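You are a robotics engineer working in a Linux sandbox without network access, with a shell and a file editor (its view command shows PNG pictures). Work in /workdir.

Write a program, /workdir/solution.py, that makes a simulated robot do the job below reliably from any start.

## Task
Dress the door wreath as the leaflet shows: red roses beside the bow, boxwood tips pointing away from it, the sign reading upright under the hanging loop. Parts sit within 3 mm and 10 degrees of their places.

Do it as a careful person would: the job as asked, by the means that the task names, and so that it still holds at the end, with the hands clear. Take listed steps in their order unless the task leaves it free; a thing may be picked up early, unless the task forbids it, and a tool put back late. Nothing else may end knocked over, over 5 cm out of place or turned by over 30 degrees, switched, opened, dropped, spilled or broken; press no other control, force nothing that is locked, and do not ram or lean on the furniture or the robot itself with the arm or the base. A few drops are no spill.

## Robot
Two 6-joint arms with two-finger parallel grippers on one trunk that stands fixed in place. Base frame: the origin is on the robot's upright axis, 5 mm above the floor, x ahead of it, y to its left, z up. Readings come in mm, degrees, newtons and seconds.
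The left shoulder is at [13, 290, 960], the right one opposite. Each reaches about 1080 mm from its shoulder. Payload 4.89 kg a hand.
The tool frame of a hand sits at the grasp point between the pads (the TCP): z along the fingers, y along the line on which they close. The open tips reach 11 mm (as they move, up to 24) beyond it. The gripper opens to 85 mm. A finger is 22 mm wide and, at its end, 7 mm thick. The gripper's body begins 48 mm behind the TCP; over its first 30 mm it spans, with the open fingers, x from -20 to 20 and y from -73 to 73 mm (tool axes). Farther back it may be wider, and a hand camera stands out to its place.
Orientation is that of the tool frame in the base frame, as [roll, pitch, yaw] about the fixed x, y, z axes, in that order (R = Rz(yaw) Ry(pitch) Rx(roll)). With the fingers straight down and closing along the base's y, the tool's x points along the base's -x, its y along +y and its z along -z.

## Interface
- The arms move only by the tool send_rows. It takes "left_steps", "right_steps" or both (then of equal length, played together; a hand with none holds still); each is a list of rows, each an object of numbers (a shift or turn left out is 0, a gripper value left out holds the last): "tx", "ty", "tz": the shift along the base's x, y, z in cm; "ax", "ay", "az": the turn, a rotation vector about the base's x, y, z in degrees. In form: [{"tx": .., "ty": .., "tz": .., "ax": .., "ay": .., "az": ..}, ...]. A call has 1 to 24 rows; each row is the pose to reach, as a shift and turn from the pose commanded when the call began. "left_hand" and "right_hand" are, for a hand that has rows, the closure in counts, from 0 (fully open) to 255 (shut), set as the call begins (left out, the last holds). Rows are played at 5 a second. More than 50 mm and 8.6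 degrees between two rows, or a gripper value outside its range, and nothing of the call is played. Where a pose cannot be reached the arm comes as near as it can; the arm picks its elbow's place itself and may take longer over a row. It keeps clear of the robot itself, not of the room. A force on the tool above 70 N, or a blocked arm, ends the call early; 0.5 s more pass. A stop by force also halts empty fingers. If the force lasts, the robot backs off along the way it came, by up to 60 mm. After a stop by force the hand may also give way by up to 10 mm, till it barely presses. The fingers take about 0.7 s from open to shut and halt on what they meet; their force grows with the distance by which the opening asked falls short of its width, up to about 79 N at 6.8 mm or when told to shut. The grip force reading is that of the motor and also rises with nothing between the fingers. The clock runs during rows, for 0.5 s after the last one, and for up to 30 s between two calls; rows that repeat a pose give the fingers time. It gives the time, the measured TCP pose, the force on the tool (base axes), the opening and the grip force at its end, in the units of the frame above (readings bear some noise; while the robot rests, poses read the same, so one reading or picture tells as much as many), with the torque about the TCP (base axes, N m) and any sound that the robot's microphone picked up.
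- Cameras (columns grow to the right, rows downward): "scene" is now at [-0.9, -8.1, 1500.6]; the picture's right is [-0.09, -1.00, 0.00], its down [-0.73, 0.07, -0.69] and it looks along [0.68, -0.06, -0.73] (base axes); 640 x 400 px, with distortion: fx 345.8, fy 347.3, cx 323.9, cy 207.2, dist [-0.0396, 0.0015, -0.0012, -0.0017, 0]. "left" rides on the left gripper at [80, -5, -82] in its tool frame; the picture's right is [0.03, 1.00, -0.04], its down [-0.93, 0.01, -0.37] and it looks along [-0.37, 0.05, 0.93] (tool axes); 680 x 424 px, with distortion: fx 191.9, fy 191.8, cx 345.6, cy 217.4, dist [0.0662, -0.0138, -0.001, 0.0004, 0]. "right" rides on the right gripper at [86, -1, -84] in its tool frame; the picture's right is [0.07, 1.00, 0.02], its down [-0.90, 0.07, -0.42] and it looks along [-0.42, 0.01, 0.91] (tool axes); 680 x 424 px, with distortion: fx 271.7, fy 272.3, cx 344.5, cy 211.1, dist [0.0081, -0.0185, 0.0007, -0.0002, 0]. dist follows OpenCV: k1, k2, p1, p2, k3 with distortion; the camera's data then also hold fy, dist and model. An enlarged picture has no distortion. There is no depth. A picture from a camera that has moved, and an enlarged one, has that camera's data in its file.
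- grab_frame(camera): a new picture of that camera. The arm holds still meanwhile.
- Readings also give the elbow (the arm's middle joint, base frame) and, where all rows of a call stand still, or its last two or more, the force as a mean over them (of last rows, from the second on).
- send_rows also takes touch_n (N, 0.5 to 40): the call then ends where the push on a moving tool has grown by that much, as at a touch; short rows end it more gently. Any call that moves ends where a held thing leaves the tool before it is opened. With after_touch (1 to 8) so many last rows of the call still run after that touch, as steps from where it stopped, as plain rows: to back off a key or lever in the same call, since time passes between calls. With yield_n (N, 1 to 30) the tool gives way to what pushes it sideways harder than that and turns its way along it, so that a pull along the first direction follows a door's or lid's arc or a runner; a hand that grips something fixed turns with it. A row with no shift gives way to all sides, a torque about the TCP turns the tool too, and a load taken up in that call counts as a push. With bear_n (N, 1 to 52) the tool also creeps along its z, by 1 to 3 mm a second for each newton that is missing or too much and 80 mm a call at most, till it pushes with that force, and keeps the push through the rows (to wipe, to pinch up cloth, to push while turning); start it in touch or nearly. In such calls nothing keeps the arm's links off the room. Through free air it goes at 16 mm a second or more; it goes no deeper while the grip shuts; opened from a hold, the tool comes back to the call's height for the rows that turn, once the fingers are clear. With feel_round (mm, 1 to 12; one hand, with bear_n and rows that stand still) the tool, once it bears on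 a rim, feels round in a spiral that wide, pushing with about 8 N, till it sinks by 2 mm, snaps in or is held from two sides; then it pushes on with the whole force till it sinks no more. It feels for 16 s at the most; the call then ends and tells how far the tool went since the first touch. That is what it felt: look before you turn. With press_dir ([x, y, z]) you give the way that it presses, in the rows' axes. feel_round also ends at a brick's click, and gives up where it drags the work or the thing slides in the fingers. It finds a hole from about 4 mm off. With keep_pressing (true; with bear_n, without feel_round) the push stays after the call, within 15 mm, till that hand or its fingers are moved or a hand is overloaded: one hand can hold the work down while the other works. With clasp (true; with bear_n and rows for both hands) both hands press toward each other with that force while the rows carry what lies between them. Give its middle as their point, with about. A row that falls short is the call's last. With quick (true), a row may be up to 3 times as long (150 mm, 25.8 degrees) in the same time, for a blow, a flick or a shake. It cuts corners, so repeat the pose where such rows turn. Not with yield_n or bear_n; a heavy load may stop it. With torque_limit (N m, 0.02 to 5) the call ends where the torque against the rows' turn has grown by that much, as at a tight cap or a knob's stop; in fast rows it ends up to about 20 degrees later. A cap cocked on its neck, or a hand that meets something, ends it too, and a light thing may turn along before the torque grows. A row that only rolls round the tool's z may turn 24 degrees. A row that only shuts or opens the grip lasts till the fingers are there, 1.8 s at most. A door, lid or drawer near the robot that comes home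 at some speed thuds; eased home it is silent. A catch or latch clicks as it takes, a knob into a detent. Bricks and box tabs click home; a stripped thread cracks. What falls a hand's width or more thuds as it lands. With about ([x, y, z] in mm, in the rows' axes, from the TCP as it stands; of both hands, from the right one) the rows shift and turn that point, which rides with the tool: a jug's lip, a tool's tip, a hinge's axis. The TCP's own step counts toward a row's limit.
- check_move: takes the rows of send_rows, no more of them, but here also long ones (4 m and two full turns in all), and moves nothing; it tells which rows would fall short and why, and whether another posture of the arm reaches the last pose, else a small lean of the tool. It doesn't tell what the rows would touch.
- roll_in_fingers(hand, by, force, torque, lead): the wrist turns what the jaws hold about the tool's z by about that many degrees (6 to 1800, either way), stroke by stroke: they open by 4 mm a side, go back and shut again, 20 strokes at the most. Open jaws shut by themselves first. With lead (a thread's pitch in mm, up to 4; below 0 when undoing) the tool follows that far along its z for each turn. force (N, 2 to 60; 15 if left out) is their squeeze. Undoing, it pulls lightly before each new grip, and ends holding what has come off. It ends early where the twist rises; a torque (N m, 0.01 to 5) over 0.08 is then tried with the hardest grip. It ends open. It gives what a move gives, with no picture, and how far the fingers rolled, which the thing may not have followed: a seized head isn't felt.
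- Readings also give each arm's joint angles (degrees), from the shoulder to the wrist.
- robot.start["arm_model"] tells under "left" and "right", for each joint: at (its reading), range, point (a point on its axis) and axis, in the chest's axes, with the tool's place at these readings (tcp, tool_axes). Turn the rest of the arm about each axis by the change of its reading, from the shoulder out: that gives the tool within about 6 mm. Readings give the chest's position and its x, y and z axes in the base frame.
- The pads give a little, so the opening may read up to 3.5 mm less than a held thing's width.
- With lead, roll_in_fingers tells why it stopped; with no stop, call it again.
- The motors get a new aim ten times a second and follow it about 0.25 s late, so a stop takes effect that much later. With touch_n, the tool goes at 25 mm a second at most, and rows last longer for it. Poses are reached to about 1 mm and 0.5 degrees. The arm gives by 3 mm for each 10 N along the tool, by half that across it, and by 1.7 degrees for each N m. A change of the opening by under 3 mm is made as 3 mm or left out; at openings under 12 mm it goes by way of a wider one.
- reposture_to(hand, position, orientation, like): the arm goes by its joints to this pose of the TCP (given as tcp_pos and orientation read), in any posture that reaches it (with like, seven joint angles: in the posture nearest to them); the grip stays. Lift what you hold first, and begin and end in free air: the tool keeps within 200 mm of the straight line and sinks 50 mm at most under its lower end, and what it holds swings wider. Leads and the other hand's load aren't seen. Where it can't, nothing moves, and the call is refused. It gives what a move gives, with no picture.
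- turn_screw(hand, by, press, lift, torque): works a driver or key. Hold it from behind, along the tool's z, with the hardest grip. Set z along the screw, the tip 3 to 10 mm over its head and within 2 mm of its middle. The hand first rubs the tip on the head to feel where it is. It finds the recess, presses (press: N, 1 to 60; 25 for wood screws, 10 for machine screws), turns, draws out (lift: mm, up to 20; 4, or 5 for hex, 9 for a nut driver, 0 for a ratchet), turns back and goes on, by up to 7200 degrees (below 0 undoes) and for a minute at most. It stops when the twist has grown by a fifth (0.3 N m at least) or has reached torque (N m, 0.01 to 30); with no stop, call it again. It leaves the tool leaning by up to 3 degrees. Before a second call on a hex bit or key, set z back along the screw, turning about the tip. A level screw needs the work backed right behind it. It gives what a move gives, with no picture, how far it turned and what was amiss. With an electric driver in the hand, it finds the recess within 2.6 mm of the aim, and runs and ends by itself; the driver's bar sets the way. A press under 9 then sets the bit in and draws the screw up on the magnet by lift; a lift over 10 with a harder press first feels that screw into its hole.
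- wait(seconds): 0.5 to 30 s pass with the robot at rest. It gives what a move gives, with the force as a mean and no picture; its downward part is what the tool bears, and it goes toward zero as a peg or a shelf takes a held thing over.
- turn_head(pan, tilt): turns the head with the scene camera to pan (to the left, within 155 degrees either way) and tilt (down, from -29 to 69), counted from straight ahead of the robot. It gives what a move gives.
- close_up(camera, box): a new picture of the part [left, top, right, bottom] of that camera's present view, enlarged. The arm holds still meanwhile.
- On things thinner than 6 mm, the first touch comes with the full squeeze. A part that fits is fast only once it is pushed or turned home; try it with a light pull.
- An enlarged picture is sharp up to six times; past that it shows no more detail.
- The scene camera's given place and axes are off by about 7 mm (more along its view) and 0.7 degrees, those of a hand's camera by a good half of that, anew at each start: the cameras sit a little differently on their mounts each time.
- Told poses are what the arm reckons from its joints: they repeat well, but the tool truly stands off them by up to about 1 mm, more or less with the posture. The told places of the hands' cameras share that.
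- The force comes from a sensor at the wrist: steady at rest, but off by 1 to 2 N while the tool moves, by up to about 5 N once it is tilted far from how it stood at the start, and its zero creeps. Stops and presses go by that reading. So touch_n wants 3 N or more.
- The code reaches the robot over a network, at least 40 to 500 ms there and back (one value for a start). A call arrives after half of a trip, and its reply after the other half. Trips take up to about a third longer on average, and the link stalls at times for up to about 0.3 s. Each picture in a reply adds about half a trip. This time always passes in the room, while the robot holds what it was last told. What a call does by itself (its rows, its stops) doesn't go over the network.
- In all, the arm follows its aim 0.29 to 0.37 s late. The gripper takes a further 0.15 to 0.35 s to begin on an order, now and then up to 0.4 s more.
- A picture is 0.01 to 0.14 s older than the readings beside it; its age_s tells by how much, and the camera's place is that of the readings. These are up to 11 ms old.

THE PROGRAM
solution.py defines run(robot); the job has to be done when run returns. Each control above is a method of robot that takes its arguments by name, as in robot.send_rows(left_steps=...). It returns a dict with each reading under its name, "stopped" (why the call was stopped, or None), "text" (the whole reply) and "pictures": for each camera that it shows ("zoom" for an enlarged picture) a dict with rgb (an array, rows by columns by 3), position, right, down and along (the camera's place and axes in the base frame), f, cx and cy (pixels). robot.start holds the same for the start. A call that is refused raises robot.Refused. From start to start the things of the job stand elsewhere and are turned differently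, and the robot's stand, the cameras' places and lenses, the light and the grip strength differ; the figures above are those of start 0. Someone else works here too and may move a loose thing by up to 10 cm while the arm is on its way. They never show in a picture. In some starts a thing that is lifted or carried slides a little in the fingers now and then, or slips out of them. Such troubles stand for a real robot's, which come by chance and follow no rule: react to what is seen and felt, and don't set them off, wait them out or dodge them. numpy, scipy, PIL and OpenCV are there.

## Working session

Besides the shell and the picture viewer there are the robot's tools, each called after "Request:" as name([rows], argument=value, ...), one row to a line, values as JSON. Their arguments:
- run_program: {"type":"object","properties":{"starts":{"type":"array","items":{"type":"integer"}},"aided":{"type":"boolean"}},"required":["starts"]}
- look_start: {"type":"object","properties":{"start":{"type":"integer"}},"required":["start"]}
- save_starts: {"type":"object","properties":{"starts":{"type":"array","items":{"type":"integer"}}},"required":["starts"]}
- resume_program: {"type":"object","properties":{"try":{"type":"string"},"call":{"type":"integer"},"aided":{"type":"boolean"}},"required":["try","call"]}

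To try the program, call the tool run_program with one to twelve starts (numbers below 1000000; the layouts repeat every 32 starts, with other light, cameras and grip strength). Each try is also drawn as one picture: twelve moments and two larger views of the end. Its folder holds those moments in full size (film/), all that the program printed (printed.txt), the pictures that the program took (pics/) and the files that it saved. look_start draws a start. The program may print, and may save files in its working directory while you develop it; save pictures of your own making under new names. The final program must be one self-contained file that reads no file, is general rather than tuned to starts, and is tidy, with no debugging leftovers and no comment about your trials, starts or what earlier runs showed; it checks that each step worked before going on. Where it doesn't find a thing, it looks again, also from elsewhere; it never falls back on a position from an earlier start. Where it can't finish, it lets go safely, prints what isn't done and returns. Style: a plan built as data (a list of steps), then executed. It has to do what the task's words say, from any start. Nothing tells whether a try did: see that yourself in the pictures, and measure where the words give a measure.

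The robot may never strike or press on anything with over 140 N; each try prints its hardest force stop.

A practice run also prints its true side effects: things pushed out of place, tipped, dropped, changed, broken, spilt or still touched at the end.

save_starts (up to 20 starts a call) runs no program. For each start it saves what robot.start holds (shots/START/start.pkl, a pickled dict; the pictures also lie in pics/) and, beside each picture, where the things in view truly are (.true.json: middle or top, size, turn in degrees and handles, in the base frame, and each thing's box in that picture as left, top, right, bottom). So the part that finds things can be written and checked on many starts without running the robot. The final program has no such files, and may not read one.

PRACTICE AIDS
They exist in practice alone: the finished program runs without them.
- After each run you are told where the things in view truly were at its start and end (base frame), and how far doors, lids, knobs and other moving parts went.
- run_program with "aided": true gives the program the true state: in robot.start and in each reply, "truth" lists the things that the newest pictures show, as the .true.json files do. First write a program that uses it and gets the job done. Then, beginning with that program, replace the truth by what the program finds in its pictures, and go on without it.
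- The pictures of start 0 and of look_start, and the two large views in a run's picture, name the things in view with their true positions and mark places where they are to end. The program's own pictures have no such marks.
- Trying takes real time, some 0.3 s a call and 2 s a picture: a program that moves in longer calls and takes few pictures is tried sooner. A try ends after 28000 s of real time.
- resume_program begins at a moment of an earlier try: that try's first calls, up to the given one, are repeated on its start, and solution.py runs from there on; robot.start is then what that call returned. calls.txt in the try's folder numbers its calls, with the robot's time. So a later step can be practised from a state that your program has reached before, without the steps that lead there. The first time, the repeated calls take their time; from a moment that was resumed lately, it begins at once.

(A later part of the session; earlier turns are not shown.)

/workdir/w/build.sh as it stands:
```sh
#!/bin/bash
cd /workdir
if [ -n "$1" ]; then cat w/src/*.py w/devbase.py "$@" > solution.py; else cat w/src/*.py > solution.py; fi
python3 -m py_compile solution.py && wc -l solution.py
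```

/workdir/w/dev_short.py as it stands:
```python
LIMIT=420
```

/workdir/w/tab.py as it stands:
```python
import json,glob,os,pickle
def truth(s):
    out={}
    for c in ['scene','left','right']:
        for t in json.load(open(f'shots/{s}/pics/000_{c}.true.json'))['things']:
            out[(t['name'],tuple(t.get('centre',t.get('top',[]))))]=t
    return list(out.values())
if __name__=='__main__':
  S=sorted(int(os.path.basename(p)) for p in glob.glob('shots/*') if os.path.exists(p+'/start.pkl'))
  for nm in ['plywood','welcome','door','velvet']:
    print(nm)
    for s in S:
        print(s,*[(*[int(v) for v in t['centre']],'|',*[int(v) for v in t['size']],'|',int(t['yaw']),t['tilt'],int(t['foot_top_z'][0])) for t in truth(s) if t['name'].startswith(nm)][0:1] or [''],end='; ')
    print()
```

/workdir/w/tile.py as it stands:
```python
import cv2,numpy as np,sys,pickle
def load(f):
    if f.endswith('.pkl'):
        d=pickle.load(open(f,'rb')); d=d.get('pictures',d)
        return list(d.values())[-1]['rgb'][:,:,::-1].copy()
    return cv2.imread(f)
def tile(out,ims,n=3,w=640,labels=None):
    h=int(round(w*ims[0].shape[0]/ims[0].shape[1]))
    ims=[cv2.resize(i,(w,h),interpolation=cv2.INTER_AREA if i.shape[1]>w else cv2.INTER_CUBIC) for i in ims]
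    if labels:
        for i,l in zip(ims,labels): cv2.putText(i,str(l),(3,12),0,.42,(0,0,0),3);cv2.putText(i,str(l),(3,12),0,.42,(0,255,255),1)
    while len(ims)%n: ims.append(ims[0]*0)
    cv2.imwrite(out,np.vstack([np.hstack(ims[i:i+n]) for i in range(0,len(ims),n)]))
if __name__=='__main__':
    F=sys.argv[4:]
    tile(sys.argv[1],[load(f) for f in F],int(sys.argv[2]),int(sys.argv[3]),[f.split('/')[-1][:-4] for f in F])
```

```bash
cd /workdir; cat w/src/f_job.py
```

```text
# ------------------------------------------------------------------------------------ the job


class Job:
    """The steps of the plan, and what they have found out so far."""
    TRIES_PER_PART = 6

    def __init__(self, robot):
        self.robot, self.arms = robot, Arms(robot)
        self.frame = self.grasp = None
        self.leaflet_shots, self.overview, self.failed = [], [], []
        self.seated, self.stations = {}, {}

    def hands_for(self, point):
        """Both hands, the one that reaches a point more easily first."""
        return sorted(SIDE, key=lambda hand: abs(norm((point - shoulder(hand))[:2]) - 560))

    def toward_robot(self, hand, point):
        return heading(shoulder(hand) - point)

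    def open_holes(self):
        return [seat for seat in HOLES if seat not in self.seated]

    def seated_bodies(self, but=None):
        return [body for seat, shape in self.seated.items() if seat != but
                for body in shape.bodies(self.frame.seat(seat))]

    def views(self, target, radius, distance, directions):
        """Pictures of a target from (azimuth, slant) pairs, counted from the robot's side."""
        shots = []
        for azimuth, slant in directions:
            for hand in self.hands_for(target):
                with suppress(NoWay):
                    shots.append(self.arms.look(
                        hand, target, radius, distance, self.toward_robot(hand, target) + azimuth,
                        slant, avoid=[shot.pose[:3, 3] - target for shot in shots]))
                    break
        if len(shots) < max(len(directions) - 1, 1):
            raise NoWay("no camera can get a view")
        return shots

    # ---- finding the work

    def find_frame(self, step):
        """Find the ring from afar, then its holes from above."""
        arms = self.arms
        ahead = np.mean([arms.tool(hand)[:3, 3] for hand in SIDE], axis=0) * (1, 1, 0) + DESK_HEIGHT * UP
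        shots = list(arms.lens.values())
        for pan in (-35, 35, 0, None):
            for score, middle in sorted((find_ring(shot, ahead, 550) for shot in shots),
                                        key=itemgetter(0), reverse=True):
                arms.room = Room(middle, middle[2] - FRAME_HEIGHT)
                for slant in (10, 25) if score > 0.03 else ():
                    with suppress(NoWay):
                        shot, = self.views(middle, 190, 390, [(0, slant)])
                        match = match_holes(shot, middle[2], HOLES)
                        if match:
                            self.frame = match[0]
                            return
            if pan is not None:
                arms.state = self.robot.turn_head(pan=pan, tilt=45)
                shots = [Shot("scene", self.robot.grab_frame(camera="scene")["pictures"]["scene"])]
        raise Setback("no wreath frame in view")

    def find_leaflet(self, step):
        """The leaflet stands tall behind the frame, so the arms have to know where."""
        arms, hand = self.arms, self.hands_for(self.frame.middle)[0]
        for aside in (0, 30, -30):
            back = heading(self.frame.pose[:3, 1]) + aside
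            target = self.frame.middle + 290 * direction(back, 90) + 110 * UP
            first = arms.look(hand, target, 300, 430, back + 168, 42)
            second = arms.look(hand, target, 300, 430, heading(first.pose[:3, 3] - target) + 24, 42)
            self.leaflet_shots = first, second
            arms.room.stand = find_stand(first, second, self.frame.table)
            if arms.room.stand:
                return
        raise Setback("the leaflet does not show")

    def calibrate(self, step):
        arms, sightings = self.arms, []
        arms.correction = {hand: np.eye(4) for hand in SIDE}
        views = [(0, 5, 330, 0, (0, 0)), (60, 28, 190, 100, (45, 0)), (0, 8, 150, 20, (0, -55)),
                 (-60, 28, 190, -100, (-45, 0)), (0, 38, 230, 0, (0, 40))]
        for hand in self.hands_for(self.frame.middle):
            for azimuth, slant, distance, roll, aim in views:
                home = self.toward_robot(hand, self.frame.middle)
                target = self.frame.middle + rot("z", home + 90) @ [*aim, 0]
                shot = arms.look(hand, target, 170, distance, home + azimuth, slant, roll=roll)
                match = match_holes(shot, self.frame.middle[2], HOLES, scales=(0.75, 1.3))
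                if match:
                    sightings.append((shot, *match[1:]))
                    self.frame = match[0]
        shots = {hand: [shot for shot, _, _ in sightings if shot.camera == hand] for hand in SIDE}
        if min(map(len, shots.values())) < 4:
            raise Setback("too few pictures show the frame's holes")
        correction, frame, miss = adjust_cameras(sightings, self.frame)
        log("calib", miss * 10, frame.middle, frame.scale * 100, frame.table, heading(frame.pose[:3, 0]))
        if miss > 0.35:
            raise Setback("the pictures of the frame disagree")
        arms.correction, self.frame = correction, frame
        for shot in (*shots["left"], *shots["right"], *self.leaflet_shots):
            shot.pose = shot.told @ correction[shot.camera]
        arms.tint = {hand: measure_tint(shots[hand], frame) for hand in SIDE}
        arms.room.middle, arms.room.table = frame.middle, frame.table
        arms.room.stand = find_stand(*self.leaflet_shots, frame.table) or arms.room.stand

    def survey(self, wide=False):
        """Take overview pictures of the table on both sides of the frame."""
        across = self.arms.room.stand[0][:3, 0]
        back = np.cross(UP, across)
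        self.overview = []
        places = [(-270, -20), (280, -20)] + wide * [(420, -120), (60, -130), (-330, -160), (0, 60)]
        for x, y in places:
            with suppress(NoWay):
                self.overview += self.views(self.arms.room.middle + x * across + y * back, 290, 380,
                                            [(0, 5), (self.arms.dice.uniform(-90, 90), 30)])
        if not self.overview:
            raise Setback("no overview of the table")
        for shot in self.overview:
            shot.hide(self.seated_bodies(), 4)
            shot.hide_horizon()

    def refind_frame(self, hand=None):
        """Look at the frame from above and follow it if it has been moved."""
        hand = hand or self.hands_for(self.frame.middle)[0]
        for slant in (5, 20):
            shot = self.arms.look(hand, self.frame.middle, 220, 330,
                                  self.toward_robot(hand, self.frame.middle), slant)
            if self.grasp and self.grasp.hand == hand:
                shot.hide(self.grasp.shape.bodies(self.arms.tool(hand) @ self.grasp.held), 3)
            frame, holes = follow_holes(shot, self.frame, self.open_holes(), slack=3.0)
            if 2 * len(holes) < len(self.open_holes()):
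                frame = regain_frame(shot, self.frame, self.open_holes())
            if frame:
                log("frame", frame.middle - self.frame.middle, turn_between(self.frame.pose, frame.pose)[2], len(holes))
                self.frame = frame
                return
        raise Setback("the frame is not where it was")

    def examine(self, shape, guess):
        """Look at a part from several sides: (pose or None, pictures)."""
        middle = carry(guess, shape.middle)
        if shape.name == "sign":
            shots = self.views(middle, 160, 260, [(0, 0), (90, 32), (-90, 32)])
        else:
            shots = self.views(middle, shape.radius + 50, 190, [(110, 42), (0, 42), (-110, 42), (0, 0)])
        for shot in shots:
            shot.hide(self.seated_bodies(), 2)
        if shape.name == "sign":
            return locate_sign(shape, shots, guess), shots
        return locate_pick(shape, shots, guess, self.frame.table), shots

    def find_part(self, shape, hint):
        """Find a loose part of this kind, first where it was just left: (pose, pictures)."""
        spot = spot_sign if shape.name == "sign" else spot_picks

        def guesses():
            if hint is not None:
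                yield hint
            elif self.overview:
                yield from spot(shape, self.overview, self.frame)[:1]
            for wide in (False, True):
                self.survey(wide)
                yield from spot(shape, self.overview, self.frame)[:2 + wide]

        for guess in guesses():
            log("guess", shape.name, carry(guess, shape.middle))
            with suppress(NoWay):
                where, shots = self.examine(shape, guess)
                if where is not None:
                    return where, shots
        raise Setback(f"no loose {shape.name} in view")

    # ---- handling a part

    def raise_hand(self, hand, along_fingers=0.0):
        """Leave the things on the table: back along the fingers, then straight up."""
        arms = self.arms
        tool = arms.tool(hand)
        back = backed(tool, along_fingers)
        path = straight(tool, back, 9)[1:] if along_fingers else [shifted(tool, z * UP) for z in (4, 10, 18)]
        path += straight(path[-1], self.over(hand, path[-1]), 25)[1:]
        return arms.play(hand, path + path[-1:])

    def over(self, hand, tool, opening=None):
        """A pose, raised till the hand and its load are above the things on the table."""
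        opening = self.arms.opening(hand) if opening is None else opening
        balls = np.vstack([finger_balls(opening), body_balls(opening), self.arms.load[hand]])
        lowest = np.min(carry(tool, balls[:, :3])[:, 2] - balls[:, 3])
        return shifted(tool, max(self.frame.table + CLUTTER_HEIGHT + 4 - lowest, 0) * UP)

    def aim(self, hand, goal, step=20.0):
        """Go straight to a pose, and once more if the arm has not quite got there."""
        for _ in range(2):
            stopped = self.arms.line(hand, goal, step, rest=2)
            if stopped:
                raise Setback(stopped)
            if norm((self.arms.tool(hand) - goal)[:3, 3]) < 0.3:
                return

    def feel_to(self, hand, goal, step, force):
        """Move straight on till the goal or a touch; gives the distance left."""
        stopped = self.arms.line(hand, goal, step, rest=1, touch_n=force)
        log("feel", (self.arms.tool(hand) - goal)[:3, 3], self.arms.force(hand), stopped)
        return norm((self.arms.tool(hand) - goal)[:3, 3])

    def pick(self, grasp, where):
        """Take a part that is still where it was seen, lift it and see that it came along."""
        arms, hand, shape = self.arms, grasp.hand, grasp.shape
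        near = backed(grasp.tool, 25)
        arms.go(hand, self.over(hand, near, grasp.opening), opening=grasp.opening, rest=4)
        shot = arms.shoot(hand, carry(where, shape.middle), shape.radius + 20)
        match = Match(shape, [shot], carry(where, shape.corners), 15)
        _, moved = climb(lambda v: match.score(shifted(where, v)), np.diag([4.0, 4.0, 0.0])[:2], 60)
        log("hover", moved, match.agreement(where)[:, 0] * 100)
        if match.agreement(where)[0, 0] < 0.5 or norm(moved) > 5:
            raise Setback(f"the {shape.name} is no longer where it was seen")
        self.aim(hand, near)
        if self.feel_to(hand, grasp.tool, 4.0, 4.0) > 2.5:
            self.failed.append(grasp.tool)
            self.raise_hand(hand, 20)
            raise Setback(f"the fingers met something on their way to the {shape.name}")
        self.grasp, arms.load[hand] = grasp, shape.balls(grasp.held)
        arms.set_opening(hand, grasp.width - (5 if shape.kind.soft else 8), rows=6)
        log("grip", grasp.width, arms.opening(hand), arms.state[hand + "_grasp_force"], arms.force(hand))
        self.raise_hand(hand)
        for picture in self.overview:
            picture.hide(shape.bodies(where), 5)
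        if not self.still_held():
            self.failed.append(grasp.tool)
            raise Setback(f"the {shape.name} did not come along")

    def own_view(self):
        hand, shape = self.grasp.hand, self.grasp.shape
        middle = carry(self.arms.tool(hand) @ self.grasp.held, shape.middle)
        return self.arms.shoot(hand, middle, 2 * shape.radius, holder=hand)

    def still_held(self):
        """Whether the hand's camera shows the part between the fingers; if not, it is given up."""
        grasp = self.grasp
        match = Match(grasp.shape, [self.own_view()], carry(grasp.held, grasp.shape.corners), 12)
        _, where = match.refine(grasp.held, 0.7, tries=60)
        cover = match.agreement(where)[0, 0]
        log("held", cover * 100)
        if cover < 0.5:
            self.forget_load()
            self.overview = []
        return self.grasp is not None

    def forget_load(self):
        self.arms.load[self.grasp.hand], self.grasp = np.zeros((0, 4)), None

    def measure_sign(self):
        """Find how the sign sits in the fingers; the hand's own camera looks down on it."""
        grasp = self.grasp
        match = Match(grasp.shape, [self.own_view()], carry(grasp.held, grasp.shape.corners), 10, density=2)
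        held = grasp.held
        for reach in (1.0, -0.3):
            steps = reach * np.array([[0, 2, 0, 0, 0, 0], [0, 0, 1, 0, 0, 0], [0, 0, 0, 2, 0, 0],
                                      [0, 0, 0, 0, 1, 0], [0, 0, 0, 0, 0, 1]])
            held = held @ nudge(climb(lambda v: match.score(held @ nudge(v)), steps, 200)[1])
        log("sign in hand", (inv(grasp.held) @ held)[:3, 3], turn_between(grasp.held, held), match.agreement(held)[:, 0] * 100)
        return held if match.agreement(held)[0, 0] > 0.8 else None

    def measure_pick(self):
        """Find how a pick sits in the fingers, by showing it to the other hand's camera."""
        arms, grasp = self.arms, self.grasp
        hand, onlooker, shape = grasp.hand, OTHER[grasp.hand], grasp.shape
        if hand not in self.stations:
            self.stations[hand] = arms.station(hand)
        shown, watching = self.stations[hand]
        shown = shown[::-1] if arms.angles(hand)[5] > 0 else shown
        target, radius = shown[0, :3, 3] - 20 * UP, 42
        if arms.clearance(hand, shifted(shown[0], 50 * UP))[0] < 0:
            arms.park(onlooker)
        arms.go(hand, shifted(shown[0], 50 * UP), rest=0)
        arms.go(onlooker, watching, opening=FULL_OPENING, rest=4)
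        backdrop, sides = arms.shoot(onlooker, target, radius, holder=hand), []
        for tool in shown:
            path = rolled(arms.tool(hand), tool)
            if arms.play(hand, path + path[-1:] * 2):
                return None
            sides.append(arms.shoot(onlooker, target, radius, holder=hand))
            sides[-1].compare(backdrop)
        squash = min(arms.opening(hand) / grasp.width, 1) if shape.kind.soft else 1
        return locate_in_hand(shape, self.own_view(), sides, grasp.held, squash)

    def measure(self):
        grasp = self.grasp
        for _ in range(2):
            held = self.measure_sign() if grasp.shape.name == "sign" else self.measure_pick()
            if held is not None:
                grasp.held, self.arms.load[grasp.hand] = held, grasp.shape.balls(held)
                check_held(self)
                return
            self.stations.pop(grasp.hand, None)
            if not self.still_held():
                raise Setback(f"the {grasp.shape.name} slipped out of the fingers")
        raise Setback(f"the {grasp.shape.name} could not be measured in the fingers")

    def sight_seat(self, seat, tool):
        """Hover near a seat, turned as for seating, and measure where it is: its pose, or None."""
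        arms, grasp = self.arms, self.grasp
        hand, target = grasp.hand, self.frame.seat(seat)[:3, 3]
        offsets = grid(np.arange(-75, 76, 15), np.arange(-75, 76, 15), (0, 25, 50)).reshape(-1, 3)
        if seat.kind == "sign":
            offsets = offsets + 70 * UP
        tools = shifted(self.over(hand, tool), offsets)
        cameras = tools @ arms.mount[hand]
        load = self.own_outline()
        shown = load.sees(carry(inv(tools), target + turned((9, 0))).reshape(-1, 3)).reshape(len(tools), -1)
        cost = norm(offsets) / 40 + (angle_between(cameras[:, :3, 3] - target, UP) / 22) ** 2
        cost += 20 * (seat.kind != "sign") * ~shown.all(1)
        cost[arms.clearance(hand, tools, other=False) < 0] = np.inf
        hover = tools[np.argmin(cost)]
        if min(arms.clearance(hand, hover)[0], arms.clearance(hand, tool, low=True)[0]) < 0:
            arms.park(OTHER[hand])
        arms.go(hand, hover, rest=3)
        shot = arms.shoot(hand, target, 400 if seat.kind == "sign" else 85)
        shot.hide(grasp.shape.bodies(arms.tool(hand) @ grasp.held), 1)
        frame, holes = follow_holes(shot, self.frame, self.open_holes())
        log("seat", frame.middle - self.frame.middle, turn_between(self.frame.pose, frame.pose)[2], len(holes), holes.get(seat, target) - target)
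        if seat not in holes and len(holes) < 3:
            return None
        self.frame = frame
        return pose(frame.seat(seat)[:3, :3], holes.get(seat, frame.seat(seat)[:3, 3]))

    def own_outline(self):
        """An empty picture of the holding hand's camera, in the tool's frame, in which the fingers
        and their load are marked as hidden."""
        hand = self.grasp.hand
        blank = copy(self.arms.lens[hand])
        blank.pose, blank.hidden = self.arms.mount[hand] @ self.arms.correction[hand], 0 * blank.hidden
        blank.hide(gripper_blocks(np.eye(4), self.arms.opening(hand))
                   + self.grasp.shape.bodies(self.grasp.held), 4)
        return blank

    def insert(self, tool, place):
        """Lower the part by feel, trying a little to each side if it lands on a rim."""
        grasp = self.grasp
        short = (inv(place) @ tool @ grasp.held)[2, 3]
        travel = grasp.shape.scale * STEM_LENGTH - short
        for offset in [np.zeros(3), *(1.8 * direction(heading(tool[:3, 1]) + np.array([90, 270, 0, 180]), 90))]:
            goal = shifted(tool, offset)
            self.aim(grasp.hand, shifted(goal, (travel + 4) * UP))
            check_aim(self, place)
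            if self.feel_to(grasp.hand, goal, 1.6, 5.0) < travel - 6:
                return True
            self.aim(grasp.hand, shifted(goal, (travel + 4) * UP), step=5)
        return False

    def release(self, by):
        hand, width = self.grasp.hand, self.grasp.width
        self.arms.set_opening(hand, max(width, self.arms.opening(hand)) + by, rows=6)
        self.forget_load()
        self.raise_hand(hand, 25)

    def lay_down(self):
        """Set the held part on a free spot; gives the pose it was left in."""
        arms, grasp = self.arms, self.grasp
        tool = Planner(arms, self.frame, self.overview, self.seated_bodies()).resting(grasp)
        if arms.clearance(grasp.hand, tool, low=True)[0] < 0:
            arms.park(OTHER[grasp.hand])
        arms.go(grasp.hand, self.over(grasp.hand, tool))
        self.aim(grasp.hand, shifted(tool, 14 * UP))
        self.feel_to(grasp.hand, shifted(tool, -UP), 2.5, 3.5)
        where = arms.tool(grasp.hand) @ grasp.held
        self.release(8)
        return where

    def seat_part(self, seats):
        """Bring the held part to one of the seats; gives that seat, or None if this hold won't do."""
        grasp = self.grasp
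        for _ in range(2):
            self.measure()
            for _ in range(3):
                planner = Planner(self.arms, self.frame, self.overview, self.seated_bodies())
                width = grasp.width if grasp.shape.kind.soft else self.arms.opening(grasp.hand)
                (cost,), (number,), (tool,) = planner.seatings(
                    grasp.hand, grasp.shape, inv(grasp.held)[None], width, seats)
                log("seating", seats[number].name, cost, tilt(tool))
                if not np.isfinite(cost):
                    return None
                planned = self.frame.seat(seats[number])
                place = self.sight_seat(seats[number], tool)
                if place is not None:
                    break
                self.refind_frame(grasp.hand)
            else:
                raise Setback(f"the hole for the {seats[number].name} does not show")
            tool = place @ inv(planned) @ tool
            self.arms.go(grasp.hand, self.over(grasp.hand, tool), rest=0)
            if self.insert(tool, place):
                self.release(Planner.RELEASE)
                return seats[number]
            self.raise_hand(grasp.hand)
        return None

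    def sits(self, shape, seat):
        """Whether pictures show the part lying in its seat."""
        place = self.frame.seat(seat)
        middle = carry(place, shape.middle)
        shots = self.views(middle, shape.radius + 30, 150 + shape.radius, [(70, 35), (-70, 35)])
        for shot in shots:
            shot.screened = shot.covered(self.seated_bodies(but=seat))
        match = Match(shape, shots, carry(place, shape.corners), 15, density=1.6)
        where = match.settle(place)
        cover = match.agreement(where)[0]
        miss = carry(where, shape.middle) - middle
        twist = 0 if shape.kind.round else turn_between(place, where)[2]
        log("sits", seat.name, miss, twist, angle_between(where[:3, 2], UP), cover * 100)
        return cover.min() > 0.65 and norm(miss) < 5 and angle_between(where[:3, 2], UP) < 600 / max(shape.radius, 50) and abs(twist) < 10

    # ---- dressing the wreath

    def fit_parts(self, step):
        """Fill the step's seats, one part after the other."""
        shape = Shape(step["seats"][0].kind, self.frame.scale)
        hint, tries = None, 0
        while seats := [seat for seat in step["seats"] if seat not in self.seated]:
            tries += 1
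            try:
                where, shots = self.find_part(shape, hint)
                check_found(shape, where)
                hint = None
                planner = Planner(self.arms, self.frame, self.overview, self.seated_bodies())
                self.pick(planner.grasp(shape, where, shots, seats, self.failed), where)
                seat = self.seat_part(seats) if self.grasp.direct else None
                if seat is None:
                    hint = self.lay_down()
                elif self.sits(shape, seat):
                    self.seated[seat], self.failed, tries = shape, [], 0
                else:
                    hint = self.frame.seat(seat)
            except Setback as setback:
                log("SETBACK", setback)
                hint = self.recover()
            if tries >= self.TRIES_PER_PART:
                raise Setback(f"the {seats[0].name} would not go into place")

    def recover(self):
        """After a setback: put down what is held and get both hands above the table's things."""
        for hand in SIDE:
            if self.frame and self.over(hand, self.arms.tool(hand))[2, 3] > self.arms.tool(hand)[2, 3] + 6:
                self.raise_hand(hand)
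        if self.grasp and self.still_held():
            return self.lay_down()
        self.overview = []
        return None

    def check_wreath(self, step):
        for hand in SIDE:
            self.arms.park(hand)


def run(robot):
    job = Job(robot)
    for number, step in enumerate(PLAN):
        for _ in range(2):
            try:
                getattr(job, step["do"])(step)
                break
            except Setback as setback:
                reason = setback
                log("STEP SETBACK", setback)
        else:
            print(f"Stopped because {reason}. Not done: "
                  + "; ".join(later["says"] for later in PLAN[number:]) + ".")
            return
    print("The wreath is dressed.")
```

```bash
cd /workdir; cat w/devbase.py; cat w/data.py; cat w/mock0.py; ls runs
```

```text
# ---- development only
import pickle, time, traceback
np.set_printoptions(precision=1, suppress=True, linewidth=170)
DEV = dict(n=0, tag='', truth=None, pics=0, t0=time.time(), log=open('log.txt','w'), brief=[])
def _fmt(v):
    if isinstance(v,(tuple,list,np.ndarray)) and np.ndim(v): return '['+' '.join(_fmt(x) for x in v)+']'
    if isinstance(v,(float,np.floating,np.ndarray)): return ('%.0f' if abs(v)>=50 else '%.1f')%v
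    return str(v)
def log(*a):
    DEV['log'].write('%d/%d s%d '%(DEV['job'].arms.state['clock'],time.time()-DEV['t0'],DEV['n'])+' '.join(_fmt(v) for v in a)+'\n'); DEV['log'].flush()
    if 'SETBACK' in a[0]: print(int(DEV['job'].arms.state['clock']),*a)
_shoot = Arms.shoot
def dev_shoot(self, hand, target, radius, holder=None):
    shot = _shoot(self, hand, target, radius, holder); job=DEV['job']; png=lambda im:cv2.imencode('.png', im)[1]
    d = dict(camera=hand, png=png(shot.rgb), hidden=png(shot.hidden), screened=png(shot.screened), told=shot.told, pose=shot.pose, focal=shot.focal, middle=shot.middle,
             tools={h: self.tool(h) for h in SIDE}, opening={h: self.opening(h) for h in SIDE}, target=target, truth=DEV['truth'], holder=holder,
             frame=None if job.frame is None else (job.frame.pose, job.frame.scale), tag=[f.name for f in traceback.extract_stack() if hasattr(Job,f.name) and f.name not in('views','__init__')][-1], clock=self.state['clock'],
             tint=(shot.tint.grey,shot.tint.wood), stand=self.room.stand if self.room else None, seated=[s.name for s in job.seated],
             grasp=job.grasp and dict(name=job.grasp.shape.name,held=job.grasp.held,width=job.grasp.width,hand=job.grasp.hand))
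    pickle.dump(d, open(f"s{DEV['n']:03d}.pkl", 'wb')); DEV['n'] += 1
    return shot
Arms.shoot = dev_shoot
_init = Job.__init__
def dev_init(self, robot):
    DEV['job'] = self; _init(self, robot)
Job.__init__ = dev_init
class Timeout(BaseException): pass
class Spy:
    def __init__(s, robot): s._r = robot; s.start = robot.start; s.Refused = robot.Refused; s.calls = 0
    def __getattr__(s, name):
        def call(**kw):
            s.calls += 1
            if time.time()-DEV['t0']>LIMIT: raise Timeout()
            r = getattr(s._r, name)(**kw); DEV['truth'] = r.get('truth')
            if r.get('stopped') and 'touch_n' not in kw: log('stopped',r['stopped'])
            for k,v in r.items():
                if 'sound' in k or 'microphone' in k: log('SOUND',k,v)
            return r
        return call
_BOX=dict(red=(0,0,3),cream=(0,0,3),berry=(0,0,4.7),boxwood=(1.5,0,5.5),bow=(0,-14,5),sign=(0,0,3.9))
def _cmp(tag,shape,where):
    if not DEV['truth']: return
    c=carry(where,shape.scale*np.array(_BOX[shape.name])); T=[t for t in DEV['truth'] if shape.name in t['name']]
    if T:
        t=min(T,key=lambda t:norm(c-t['centre'])); log('  true',tag,c-t['centre'],'tilt',angle_between(where[:3,2],UP),t['tilt'],'' if shape.kind.round else (heading(where[:3,0])-t['yaw']+90)%180-90)
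def check_found(shape,where): _cmp('found',shape,where)
def check_held(job): _cmp('held',job.grasp.shape,job.arms.tool(job.grasp.hand)@job.grasp.held)
def check_aim(job,place): pass
LIMIT=1500
_run=run
def run(robot):
    try: _run(Spy(robot))
    except Timeout: print('TIMEOUT')
    except Exception: print(traceback.format_exc()[-900:])
    print('seated',len(DEV['job'].seated),'real',int(time.time()-DEV['t0']),'cpu',int(time.process_time()),'pics',DEV['n'])
import sys,glob,pickle,time,os; sys.path.insert(0,'/workdir/w')
for _f in sorted(glob.glob('/workdir/w/src/*.py')): exec(compile(open(_f).read(),_f,'exec'))
from tile import tile
from tab import truth as start_truth
np.set_printoptions(precision=1,suppress=True,linewidth=170)
def load(f):
    d=pickle.load(open(f,'rb')); T=d['told']
    s=Shot(d['camera'],dict(rgb=cv2.imdecode(d['png'],1),right=T[:3,0],down=T[:3,1],along=T[:3,2],position=T[:3,3],f=d['focal'][0],cx=d['middle'][0],cy=d['middle'][1]))
    s.pose=d['pose']; s.d=d; s.file=f
    if 'hidden' in d: s.hidden=cv2.imdecode(d['hidden'],0); s.screened=cv2.imdecode(d['screened'],0)
    else: s.hide(gripper_blocks(d['tools'][d['camera']],d['opening'][d['camera']]),1.5)
    if d.get('tint') is not None: s.tint=Tint(*d['tint'])
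    return s
def shots(run):
    F=sorted(glob.glob(run+'/s[0-9]*.pkl')); S=[load(f) for f in F]
    if 'tint' not in S[-1].d:
        T={c:measure_tint([load(s.file) for s in S[3:13] if s.camera==c][:2],Frame(*S[-1].d['frame'])) for c in SIDE}
        for s in S: s.tint=T[s.camera]
    return S
def classes(s):
    C=s.colours; im=np.zeros(s.rgb.shape,np.float32)
    for n,c in dict(red=(255,0,0),leaf=(0,255,0),cream=(255,255,255),wood=(200,140,0),paint=(0,200,200),felt=(0,0,200),grey=(70,70,70),dark=(60,0,80)).items(): im+=C[n][...,None]*np.array(c)
    return np.clip(im,0,255).astype(np.uint8)
def groups(S):
    G={}
    for s in S: G.setdefault((s.d['tag'],tuple(np.round(s.d['target']))),[]).append(s)
    return G
RUNS=sorted(glob.glob('/workdir/runs/009_*')+glob.glob('/workdir/runs/010_*'))
def crop(s,P,r,im=None,n=200):
    im=s.rgb if im is None else im
    u=s.project(P); k=2*r*s.pixels_per_mm(P)/n
    return cv2.warpAffine(im,np.array([[k,0,u[0]-k*n/2],[0,k,u[1]-k*n/2]]),(n,n),flags=cv2.WARP_INVERSE_MAP|cv2.INTER_LINEAR)[...,::-1].copy()
def case_shots(c):
    S=[load(f) for f in c['files']]
    for s in S: s.tint=Tint(*c['tint'])
    return S
def cases(kind=None): return [c for c in pickle.load(open('/workdir/w/cases.pkl','rb')) if kind in(None,c['kind'])]
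def overlay(s,shape,W,r=50,n=160,im=None):
    im=(s.rgb if im is None else im).copy()
    for m,c in shape.pieces: cv2.polylines(im,[s.outline(carry(W,c))],True,dict(wood=(255,255,0),dark=(255,0,255)).get(m,(0,255,255)),1 if n>250 else 2)
    return crop(s,carry(W,shape.middle),r,im,n)
BOX=dict(red=(0,0,3),cream=(0,0,3),berry=(0,0,4.7),boxwood=(1.5,0,5.5),bow=(0,-14,5))
CORR0=dict(left=nudge(np.array([-.1,.1,-.1,4,1,9.5])),right=nudge(np.array([.13,.24,.08,-3.8,-3,-6.4])))
def old(f,cam):
    d=pickle.load(open(f,'rb')); s=Shot(cam,d['pictures']['zoom'],CORR0[cam]); s.d=d; return s
def rect(s,T,ax,k=1,z=0,r=50,n=500,step=10,im=None):
    a=np.linspace(-r,r,n); G=grid(a[::-1],a)
    P=np.zeros((n,n,3)); P[...,ax[0]]=G[...,1]; P[...,ax[1]]=G[...,0]; P[...,3-sum(ax)]=z
    u=s.project(carry(T,P.reshape(-1,3)*k)).reshape(n,n,2).astype(np.float32)
    im=cv2.remap(s.rgb if im is None else im,u[...,0],u[...,1],cv2.INTER_LINEAR)[...,::-1].copy()
    for v in range(-200,201,step):
        for w in range(-200,201,step): cv2.circle(im,(int((v+r)*n/2/r),int((w+r)*n/2/r)),3 if v==w==0 else 1,(255,255,0),-1)
    return im
import sys,glob,pickle,time; sys.path.insert(0,'w')
for f in sorted(glob.glob('w/src/*.py')): exec(compile(open(f).read(),f,'exec'))
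from tab import truth
np.set_printoptions(precision=1,suppress=True,linewidth=170)
class Mock:
    class Refused(Exception): pass
    def __init__(s,n):
        s.start=pickle.load(open(f'shots/{n}/start.pkl','rb')); s.st=dict(s.start)
    def send_rows(s,**k):
        st=dict(s.st)
        for h in SIDE:
            if h+'_steps' in k:
                R=np.array([[r[a] for a in('tx','ty','tz','ax','ay','az')] for r in k[h+'_steps']]); P=nudge(np.r_[[np.zeros(6)],np.c_[R[:,3:],R[:,:3]*10]])
                assert norm(np.diff(P[:,:3,3],axis=0)).max()<=50 and norm(turn_between(P[:-1],P[1:])).max()<=8.6
                st[h+'_tcp_pos']=st[h+'_tcp_pos']+P[-1,:3,3]; st[h+'_orientation']=Rotation.from_matrix(P[-1,:3,:3]@rot('xyz',st[h+'_orientation'])).as_euler('xyz',degrees=True)
                st['clock']+=len(R)*.2+.8
        s.st=st; return st
if __name__=='__main__':
  for n in map(int,sys.argv[1:]):
    job=Job(Mock(n)); a=job.arms; T={t['name'][:3]:t for t in truth(n)}; r=T['ply']
    c=np.array(r['centre'])-rot('z',r['yaw'])@[0,15.5,0]; job.frame=Frame(pose(rot('z',r['yaw']),c),1); a.room=Room(c,c[2]-16)
    a.shoot=lambda h,t,r:unit((a.tool(h)@a.mount[h])[:3,3]-t)
    t0=time.time();h=job.nearer_hand(c)
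    a.look(h,c,190,390,job.toward_robot(h,c),10)
    back=r['yaw']+90; target=c+290*direction(back,90)+110*UP
    u=a.look(h,target,300,430,back+168,42); v=a.look(h,target,300,430,heading(u)+24,42); print(n,h,heading(u)-back,angle_between(u,UP),angle_between(u,v))
    L=T.get('doo',dict(centre=[1033,76,867],yaw=-49))
    a.room.stand=(pose(rot('z',L['yaw'])@rot('x',57),np.array(L['centre'])+rot('z',L['yaw'])@[0,-92,-127]),215,310)
    for t in truth(n):
        if t['name'][:3] in('box','red','cre','ber','vel'):
            P=np.array(t['centre']); h=min(SIDE,key=lambda h:norm(P-shoulder(h))); used=[]; home=job.toward_robot(h,P)
            for az,sl in [(110,42),(0,42),(-110,42),(0,0)]:
                try: used.append(a.look(h,P,70,190,home+az,sl,avoid=used))
                except Setback as e: print(e)
            print(t['name'][:3],h[0],[(int((heading(u)-home+180)%360-180),int(angle_between(u,UP))) for u in used],round(a.state['clock']),round(time.time()-t0,1))
002_start1
004_start0
005_start0
006_start0
008_start18
008_start27
008_start32
009_start18
009_start27
009_start32
010_start1
010_start14
010_start19
010_start2
010_start20
010_start24
010_start25
010_start28
010_start39
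010_start5
010_start6
010_start63
```

```bash
cd /workdir; w/build.sh w/dev_short.py
```

```text
2114 solution.py
```

Request:
run_program(starts=[3,4], aided=true)

```text
start 3: the program ran to its end; ended at 488 s after 240 calls; force stops 0; side effects: none; picture: runs/011_start3/film.png
truly, at the start (base frame, mm): plywood wreath frame middle [659.0, -242.0, 759.0], turned -72.0 degrees; boxwood pick middle [690.0, -518.0, 761.0], turned -124.0 degrees; boxwood pick middle [409.0, -168.0, 768.0], turned -100.0 degrees; boxwood pick middle [801.0, -419.0, 771.0], turned 47.0 degrees; boxwood pick middle [512.0, -80.0, 771.0], turned 46.0 degrees; red felt rose middle [975.0, -495.0, 760.0], turned 151.0 degrees; red felt rose middle [687.0, 8.0, 760.0], turned -140.0 degrees; cream felt rose middle [926.0, -364.0, 771.0], turned 0.0 degrees; cream felt rose middle [536.0, -6.0, 767.0], turned 14.0 degrees; berry pick middle [845.0, -371.0, 770.0], turned -43.0 degrees; berry pick middle [833.0, -642.0, 762.0], turned 113.0 degrees; velvet bow pick middle [836.0, -528.0, 771.0], turned 47.0 degrees; welcome sign middle [456.0, 6.0, 765.0], turned -146.0 degrees; left pick board middle [487.0, -38.0, 755.0], turned -44.0 degrees; right pick board middle [844.0, -441.0, 755.0], turned -43.0 degrees; door wreath leaflet middle [912.0, -48.0, 874.0], turned -50.0 degrees
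truly, at the end (base frame, mm): plywood wreath frame middle [659.0, -241.0, 759.0], turned -72.0 degrees; boxwood pick middle [690.0, -518.0, 761.0], turned -124.0 degrees; boxwood pick middle [409.0, -168.0, 768.0], turned -100.0 degrees; boxwood pick middle [801.0, -419.0, 771.0], turned 47.0 degrees; boxwood pick middle [512.0, -80.0, 771.0], turned 46.0 degrees; red felt rose middle [974.0, -494.0, 760.0], turned 149.0 degrees; red felt rose middle [546.0, -216.0, 764.0], turned 108.0 degrees; cream felt rose middle [926.0, -364.0, 771.0], turned 0.0 degrees; cream felt rose middle [536.0, -6.0, 767.0], turned 14.0 degrees; berry pick middle [845.0, -371.0, 770.0], turned -43.0 degrees; berry pick middle [833.0, -642.0, 762.0], turned 113.0 degrees; velvet bow pick middle [534.0, -282.0, 766.0], turned -73.0 degrees; welcome sign middle [651.0, -243.0, 765.0], turned -72.0 degrees; door wreath leaflet middle [912.0, -48.0, 874.0], turned -50.0 degrees; right pick board middle [844.0, -441.0, 755.0], turned -43.0 degrees; left pick board middle [487.0, -38.0, 755.0], turned -44.0 degrees
266 SETBACK the red slipped out of the fingers
348 SETBACK the red slipped out of the fingers
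TIMEOUT
seated 3 real 421 cpu 28 pics 98

start 4: the program ran to its end; ended at 458 s after 221 calls; force stops 0; side effects: wreath spray3 is still touched; picture: runs/011_start4/film.png
truly, at the start (base frame, mm): plywood wreath frame middle [700.0, -185.0, 751.0], turned -64.0 degrees; boxwood pick middle [742.0, -465.0, 760.0], turned 163.0 degrees; boxwood pick middle [462.0, -75.0, 761.0], turned -5.0 degrees; boxwood pick middle [804.0, -363.0, 764.0], turned 32.0 degrees; boxwood pick middle [549.0, -49.0, 764.0], turned 39.0 degrees; red felt rose middle [864.0, -473.0, 757.0], turned -171.0 degrees; red felt rose middle [683.0, 46.0, 763.0], turned -168.0 degrees; cream felt rose middle [883.0, -272.0, 760.0], turned -1.0 degrees; cream felt rose middle [604.0, -4.0, 762.0], turned 160.0 degrees; berry pick middle [677.0, -406.0, 761.0], turned -44.0 degrees; berry pick middle [948.0, -519.0, 754.0], turned -106.0 degrees; velvet bow pick middle [825.0, -550.0, 755.0], turned -60.0 degrees; welcome sign middle [492.0, 50.0, 758.0], turned -160.0 degrees; left pick board middle [528.0, 1.0, 746.0], turned -51.0 degrees; right pick board middle [843.0, -399.0, 746.0], turned -58.0 degrees; door wreath leaflet middle [911.0, 14.0, 863.0], turned -44.0 degrees
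truly, at the end (base frame, mm): plywood wreath frame middle [701.0, -183.0, 751.0], turned -64.0 degrees; boxwood pick middle [742.0, -465.0, 760.0], turned 163.0 degrees; boxwood pick middle [462.0, -75.0, 761.0], turned -5.0 degrees; boxwood pick middle [804.0, -363.0, 764.0], turned 32.0 degrees; boxwood pick middle [716.0, -304.0, 822.0], turned -3.0 degrees; red felt rose middle [575.0, -171.0, 757.0], turned 177.0 degrees; red felt rose middle [632.0, -289.0, 757.0], turned 109.0 degrees; cream felt rose middle [883.0, -272.0, 760.0], turned -1.0 degrees; cream felt rose middle [604.0, -4.0, 762.0], turned 160.0 degrees; berry pick middle [677.0, -406.0, 761.0], turned -44.0 degrees; berry pick middle [948.0, -519.0, 754.0], turned -106.0 degrees; velvet bow pick middle [572.0, -246.0, 759.0], turned -63.0 degrees; welcome sign middle [693.0, -186.0, 757.0], turned -64.0 degrees; left pick board middle [528.0, 0.0, 746.0], turned -51.0 degrees; right pick board middle [843.0, -399.0, 746.0], turned -58.0 degrees; door wreath leaflet middle [911.0, 14.0, 863.0], turned -44.0 degrees
TIMEOUT
seated 4 real 425 cpu 28 pics 83
```

```bash
cd /workdir; cut -c1-200 runs/011_start3/log.txt
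```

```text
52/41 s13 calib 1.2 [645 -246 760] 96 744 -72
75/57 s17 guess sign [456 6.0 765]
87/65 s20 sign [456 6.5 761] 33.9 0.0 [98 97 96] [0.0 0.0 0.0] -59
87/65 s20   true found [0.1 0.5 -0.1] tilt 0.0 0 -0.1
87/67 s20 grasp right 0.1 [0.0 5.5 0.0 0.1 2.0] tilt 0.0 hold 0.0 29.6 42.6 True
99/74 s21 hover [-0.8 -1.2 0.0] [97 0.0]
105/78 s21 feel [-0.3 0.2 0.2] [-0.8 0.7 0.7] None
108/80 s21 grip 29.6 29.9 30.4 [-0.5 0.8 0.3]
110/83 s22 held 98
110/84 s23 sign in hand [0.8 -0.3 -0.7] [-0.0 -1.1 -0.1] [99 0.0]
110/84 s23   true held [-0.8 0.1 -0.8] tilt 1.3 0 -0.2
110/85 s23 seating sign 0.1 1.1
115/89 s24 seat [0.1 -0.3 0.0] -0.0 9 [0.0 0.0 0.0]
124/96 s24 feel [-0.4 0.4 1.1] [-1.0 -0.8 2.8] None
135/106 s26 sits sign [-0.1 2.4 -2.0] -0.2 0.0 [95 93]
135/106 s26 guess bow [837 -527 768]
152/121 s30 locate bow [825 -519 766] 0.0 [91 91 92 95] [0.4 0.0 0.1 0.6]
152/121 s30   true found [-0.7 0.4 -0.5] tilt 0.0 0 0.5
152/122 s30 grasp right 0.1 [0.0 17.2 0.0 0.0 2.0] tilt 0.0 hold 0.0 20.1 33.1 True
159/127 s31 hover [0.1 -0.1 0.0] [92 0.1]
165/131 s31 feel [0.3 0.1 -0.4] [0.0 -0.2 0.1] None
165/133 s31 stopped stopped in row 6 (right hand): the held thing left the tool; the commanded pose is now the measured one
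168/133 s31 grip 20.1 18.4 8.2 [0.1 0.1 -0.5]
170/137 s32 held 94
190/163 s38 in hand [-0.5 0.3 -3.6] [1.8 -0.0 -1.0] drift 0.2 [92 57 94 51 92] [68 92 91 90]
190/163 s38   true held [0.1 -0.7 0.5] tilt 1.6 1 1.3
190/163 s38 seating bow 0.0 1.8
195/168 s39 seat [-0.2 0.7 0.0] 0.1 2 [-0.2 0.6 0.0]
204/179 s39 feel [0.2 -0.5 1.3] [-0.1 -1.1 0.3] stopped in row 12 (right hand): the force on the tool changed by as much as was asked; the commanded pose now lies on the row's line, as far along as th
217/190 s41 sits bow [0.4 -0.6 0.4] -1.5 0.0 [92 93]
217/190 s41 guess red [977 -498 768]
234/204 s45 locate red [975 -496 757] 0.0 [97 97 98 96] [0.0 0.0 0.0 0.2]
234/204 s45   true found [0.1 -1.0 -0.2] tilt 0.0 0 
234/206 s45 grasp right 8.9 [3.4 15.9 0.0 5.3 2.0] tilt 24.0 hold 24.0 32.0 45.0 True
239/210 s46 hover [0.7 -0.6 0.0] [97 0.2]
246/214 s46 feel [-0.6 0.1 -0.0] [0.5 0.1 -1.3] None
246/216 s46 stopped stopped in row 6 (right hand): the held thing left the tool; the commanded pose is now the measured one
248/216 s46 grip 32.0 29.2 6.9 [1.0 0.5 -2.2]
248/218 s46 stopped stopped in row 4 (right hand): the held thing left the tool; the commanded pose is now the measured one
249/219 s47 held 85
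266/233 s53 in hand [51 -38.4 64] [-96 -72 -42.6] drift 0.0 [0.0 0.0 0.0 0.0 0.0] [0.0 0.0 0.0 0.0]
266/234 s54 held 0.0
266/234 s54 SETBACK the red slipped out of the fingers
285/248 s58 guess red [977 -494 757]
306/264 s62 locate red [974 -495 757] 0.0 [98 97 98 97] [0.0 0.0 0.0 0.2]
306/264 s62   true found [0.0 -0.1 -0.3] tilt 0.0 1 
306/266 s62 grasp right 8.8 [3.4 15.8 0.0 5.3 2.0] tilt 24.0 hold 24.0 32.0 45.0 True
318/274 s63 hover [1.0 -0.6 0.0] [97 0.2]
324/277 s63 feel [-0.2 -0.1 -0.5] [0.4 0.0 -1.5] None
324/279 s63 stopped stopped in row 6 (right hand): the held thing left the tool; the commanded pose is now the measured one
327/279 s63 grip 32.0 34.5 4.1 [1.1 0.3 -1.5]
327/281 s63 stopped stopped in row 6 (right hand): the held thing left the tool; the commanded pose is now the measured one
329/282 s64 held 76
348/298 s70 in hand [44.4 -26.2 64] [85 85 76] drift 1.5 [0.0 0.0 0.0 0.0 0.0] [0.0 0.0 0.0 0.0]
348/300 s71 held 0.0
348/300 s71 SETBACK the red slipped out of the fingers
367/313 s75 guess red [689 10.2 768]
389/328 s79 locate red [687 8.8 757] 0.0 [97 98 95 96] [0.0 0.0 0.0 0.0]
389/328 s79   true found [0.5 0.8 -0.4] tilt 0.0 0 
389/330 s79 grasp left 8.9 [3.4 15.8 0.0 5.5 2.0] tilt 24.0 hold 24.0 32.0 45.0 True
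396/335 s80 hover [-0.9 0.5 0.0] [98 0.0]
403/339 s80 feel [-0.2 -0.2 1.2] [-0.8 2.4 -0.7] None
403/341 s80 stopped stopped in row 6 (left hand): the held thing left the tool; the commanded pose is now the measured one
406/341 s80 grip 32.0 29.7 6.6 [-0.5 2.8 -1.1]
408/344 s81 held 88
426/367 s87 in hand [-0.5 0.2 0.0] [-9.0 2.6 -23.3] drift 0.1 [95 94 97 94 94] [98 95 100 97]
426/367 s87   true held [0.3 -0.0 0.5] tilt 25.9 24 
426/368 s87 seating left red rose 4.7 26.3
432/373 s88 seat [0.3 0.2 0.0] -0.1 2 [0.4 0.0 0.0]
440/382 s88 feel [0.6 0.2 0.5] [-0.5 -3.4 0.2] None
455/394 s90 sits left red rose [-0.4 -0.9 0.9] 0 0.0 [96 97]
455/395 s90 guess red [845 -370 778]
471/408 s94 locate red [843 -364 767] 64 [53 72 72 62] [0.0 0.5 2.2 0.0]
487/421 s98 guess red [973 -494 768]
```

```bash
cd /workdir; cut -c1-200 runs/011_start4/log.txt
```

```text
53/39 s13 calib 1.4 [686 -192 752] 105 734 -64
73/54 s17 guess sign [494 50.0 758]
85/63 s20 sign [491 49.2 754] 20.3 0.0 [96 94 94] [0.0 0.0 0.0] -49.7
85/63 s20   true found [-0.6 -0.8 -0.4] tilt 0.0 0 0.3
85/65 s20 grasp right 0.4 [0.2 6.9 0.0 0.2 2.0] tilt 0.0 hold 0.0 32.6 45.6 True
95/71 s21 hover [-0.1 -0.2 0.0] [97 0.0]
101/74 s21 feel [-0.0 -0.3 0.2] [0.4 0.0 0.1] None
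104/77 s21 grip 32.6 32.6 70 [-0.1 -0.2 2.6]
106/80 s22 held 98
106/81 s23 sign in hand [0.9 0.4 -2.1] [0.0 -1.3 -0.3] [99 0.0]
106/81 s23   true held [-1.7 -1.1 -2.4] tilt 1.1 0 0.2
106/81 s23 seating sign 0.2 1.3
111/86 s24 seat [0.6 0.2 0.0] -0.0 9 [0.0 0.0 0.0]
120/93 s24 feel [0.4 0.9 0.8] [-0.3 0.5 2.7] None
131/102 s26 sits sign [0.4 1.8 -3.1] -0.3 0.0 [92 94]
131/102 s26 guess bow [826 -548 749]
148/117 s30 locate bow [838 -542 749] 0.0 [91 89 89 93] [2.6 1.2 0.0 0.4]
148/117 s30   true found [0.1 0.4 -0.4] tilt 0.0 0 -0.0
148/118 s30 grasp right 0.0 [0.0 14.3 0.0 0.0 2.0] tilt 0.0 hold 0.0 22.1 35.1 True
159/125 s31 hover [0.5 -1.0 0.0] [91 0.2]
165/129 s31 feel [-0.5 0.4 -0.3] [0.7 -0.1 0.0] None
168/131 s31 grip 22.1 18.0 4.6 [0.3 -0.3 0.1]
170/134 s32 held 94
191/160 s38 in hand [0.9 0.0 -3.3] [-0.5 -0.6 0.9] drift -0.6 [92 67 92 55 90] [91 92 88 89]
191/160 s38   true held [1.0 -0.6 0.6] tilt 0.8 1 -0.7
191/161 s38 seating bow 0.0 0.8
205/176 s39 seat [-0.3 2.1 0.0] -0.3 2 [-0.5 2.5 0.0]
214/186 s39 feel [0.1 -0.1 1.9] [-0.3 -0.5 4.3] None
225/197 s41 sits bow [1.4 -0.4 -0.0] 0.4 0.0 [92 93]
225/197 s41 guess red [866 -474 749]
243/212 s45 locate red [863 -471 754] 42.3 [97 93 91 99] [0.0 0.0 0.0 0.0]
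243/212 s45   true found [0.4 0.2 -0.7] tilt 42.3 42 
243/214 s45 grasp right 6.7 [2.4 11.5 0.0 4.3 2.0] tilt 18.5 hold 24.0 35.2 48.2 True
250/218 s46 hover [0.3 0.3 0.0] [98 0.0]
256/222 s46 feel [-0.4 -0.7 -0.2] [0.6 0.2 -0.6] None
258/225 s46 grip 35.2 30.9 6.7 [0.4 -0.3 -0.2]
261/228 s47 held 88
279/251 s53 in hand [-0.6 -0.3 -0.6] [-6.1 2.0 2.7] drift -0.1 [94 90 92 90 93] [92 78 90 69]
279/251 s53   true held [0.9 0.8 0.3] tilt 27.4 24 
279/251 s53 seating left red rose 3.0 26.8
292/266 s54 seat [0.3 -0.2 0.0] 0.0 1 [0.3 -0.2 0.0]
301/276 s54 feel [0.9 0.1 2.8] [0.6 -0.2 1.9] stopped in row 13 (right hand): the force on the tool changed by as much as was asked; the commanded pose now lies on the row's line, as far along as the 
314/287 s56 sits left red rose [1.4 0.1 0.9] 0 0.0 [98 99]
314/287 s56 guess red [690 45.6 761]
330/300 s60 locate red [684 45.6 759] 0.0 [97 99 98 97] [0.0 0.0 0.5 0.0]
330/300 s60   true found [0.8 -0.4 -0.7] tilt 0.0 0 
330/302 s60 grasp right 6.0 [2.9 14.2 0.0 3.1 2.0] tilt 0.0 hold 0.0 35.2 48.2 True
340/310 s61 hover [0.8 0.2 0.0] [98 1.5]
346/314 s61 feel [0.2 -0.2 -0.1] [0.3 -0.3 0.3] None
349/317 s61 grip 35.2 31.6 5.3 [1.0 0.1 2.7]
352/320 s62 held 90
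370/343 s68 in hand [-0.2 0.3 0.1] [-0.2 -0.3 0.0] drift -0.2 [94 90 93 88 93] [76 88 77 85]
370/343 s68   true held [0.3 0.1 0.3] tilt 0.3 1 
370/343 s68 seating right red rose 3.0 0.4
375/348 s69 seat [1.0 0.1 0.0] -0.1 3 [0.3 0.3 0.0]
383/355 s69 feel [-0.1 0.0 -0.2] [0.3 0.0 0.3] None
395/365 s71 sits right red rose [-1.3 -0.6 0.8] 0 0.0 [98 98]
395/365 s71 guess boxwood [547 -46.3 772]
415/382 s75 locate boxwood [548 -49.2 758] 0.0 [77 81 76 77] [0.9 8.2 5.0 6.1]
415/382 s75   true found [0.2 0.8 -0.6] tilt 0.0 0 0.4
415/383 s75 grasp right 0.2 [0.0 15.3 0.0 0.2 2.0] tilt 0.0 hold 0.0 48.9 62 True
421/388 s76 hover [2.1 1.4 0.0] [77 8.1]
427/392 s76 feel [-0.3 0.1 0.0] [0.3 0.0 0.0] None
430/394 s76 grip 48.9 49.3 62 [0.4 -0.3 0.1]
432/397 s77 held 80
451/418 s83 in hand [-0.6 -0.3 2.6] [0.9 -2.1 -1.6] drift -0.1 [83 95 89 76 95] [85 90 94 94]
451/418 s83   true held [0.5 -0.3 0.4] tilt 2.2 2 1.3
451/418 s83 seating lower right boxwood 1.6 2.3
```

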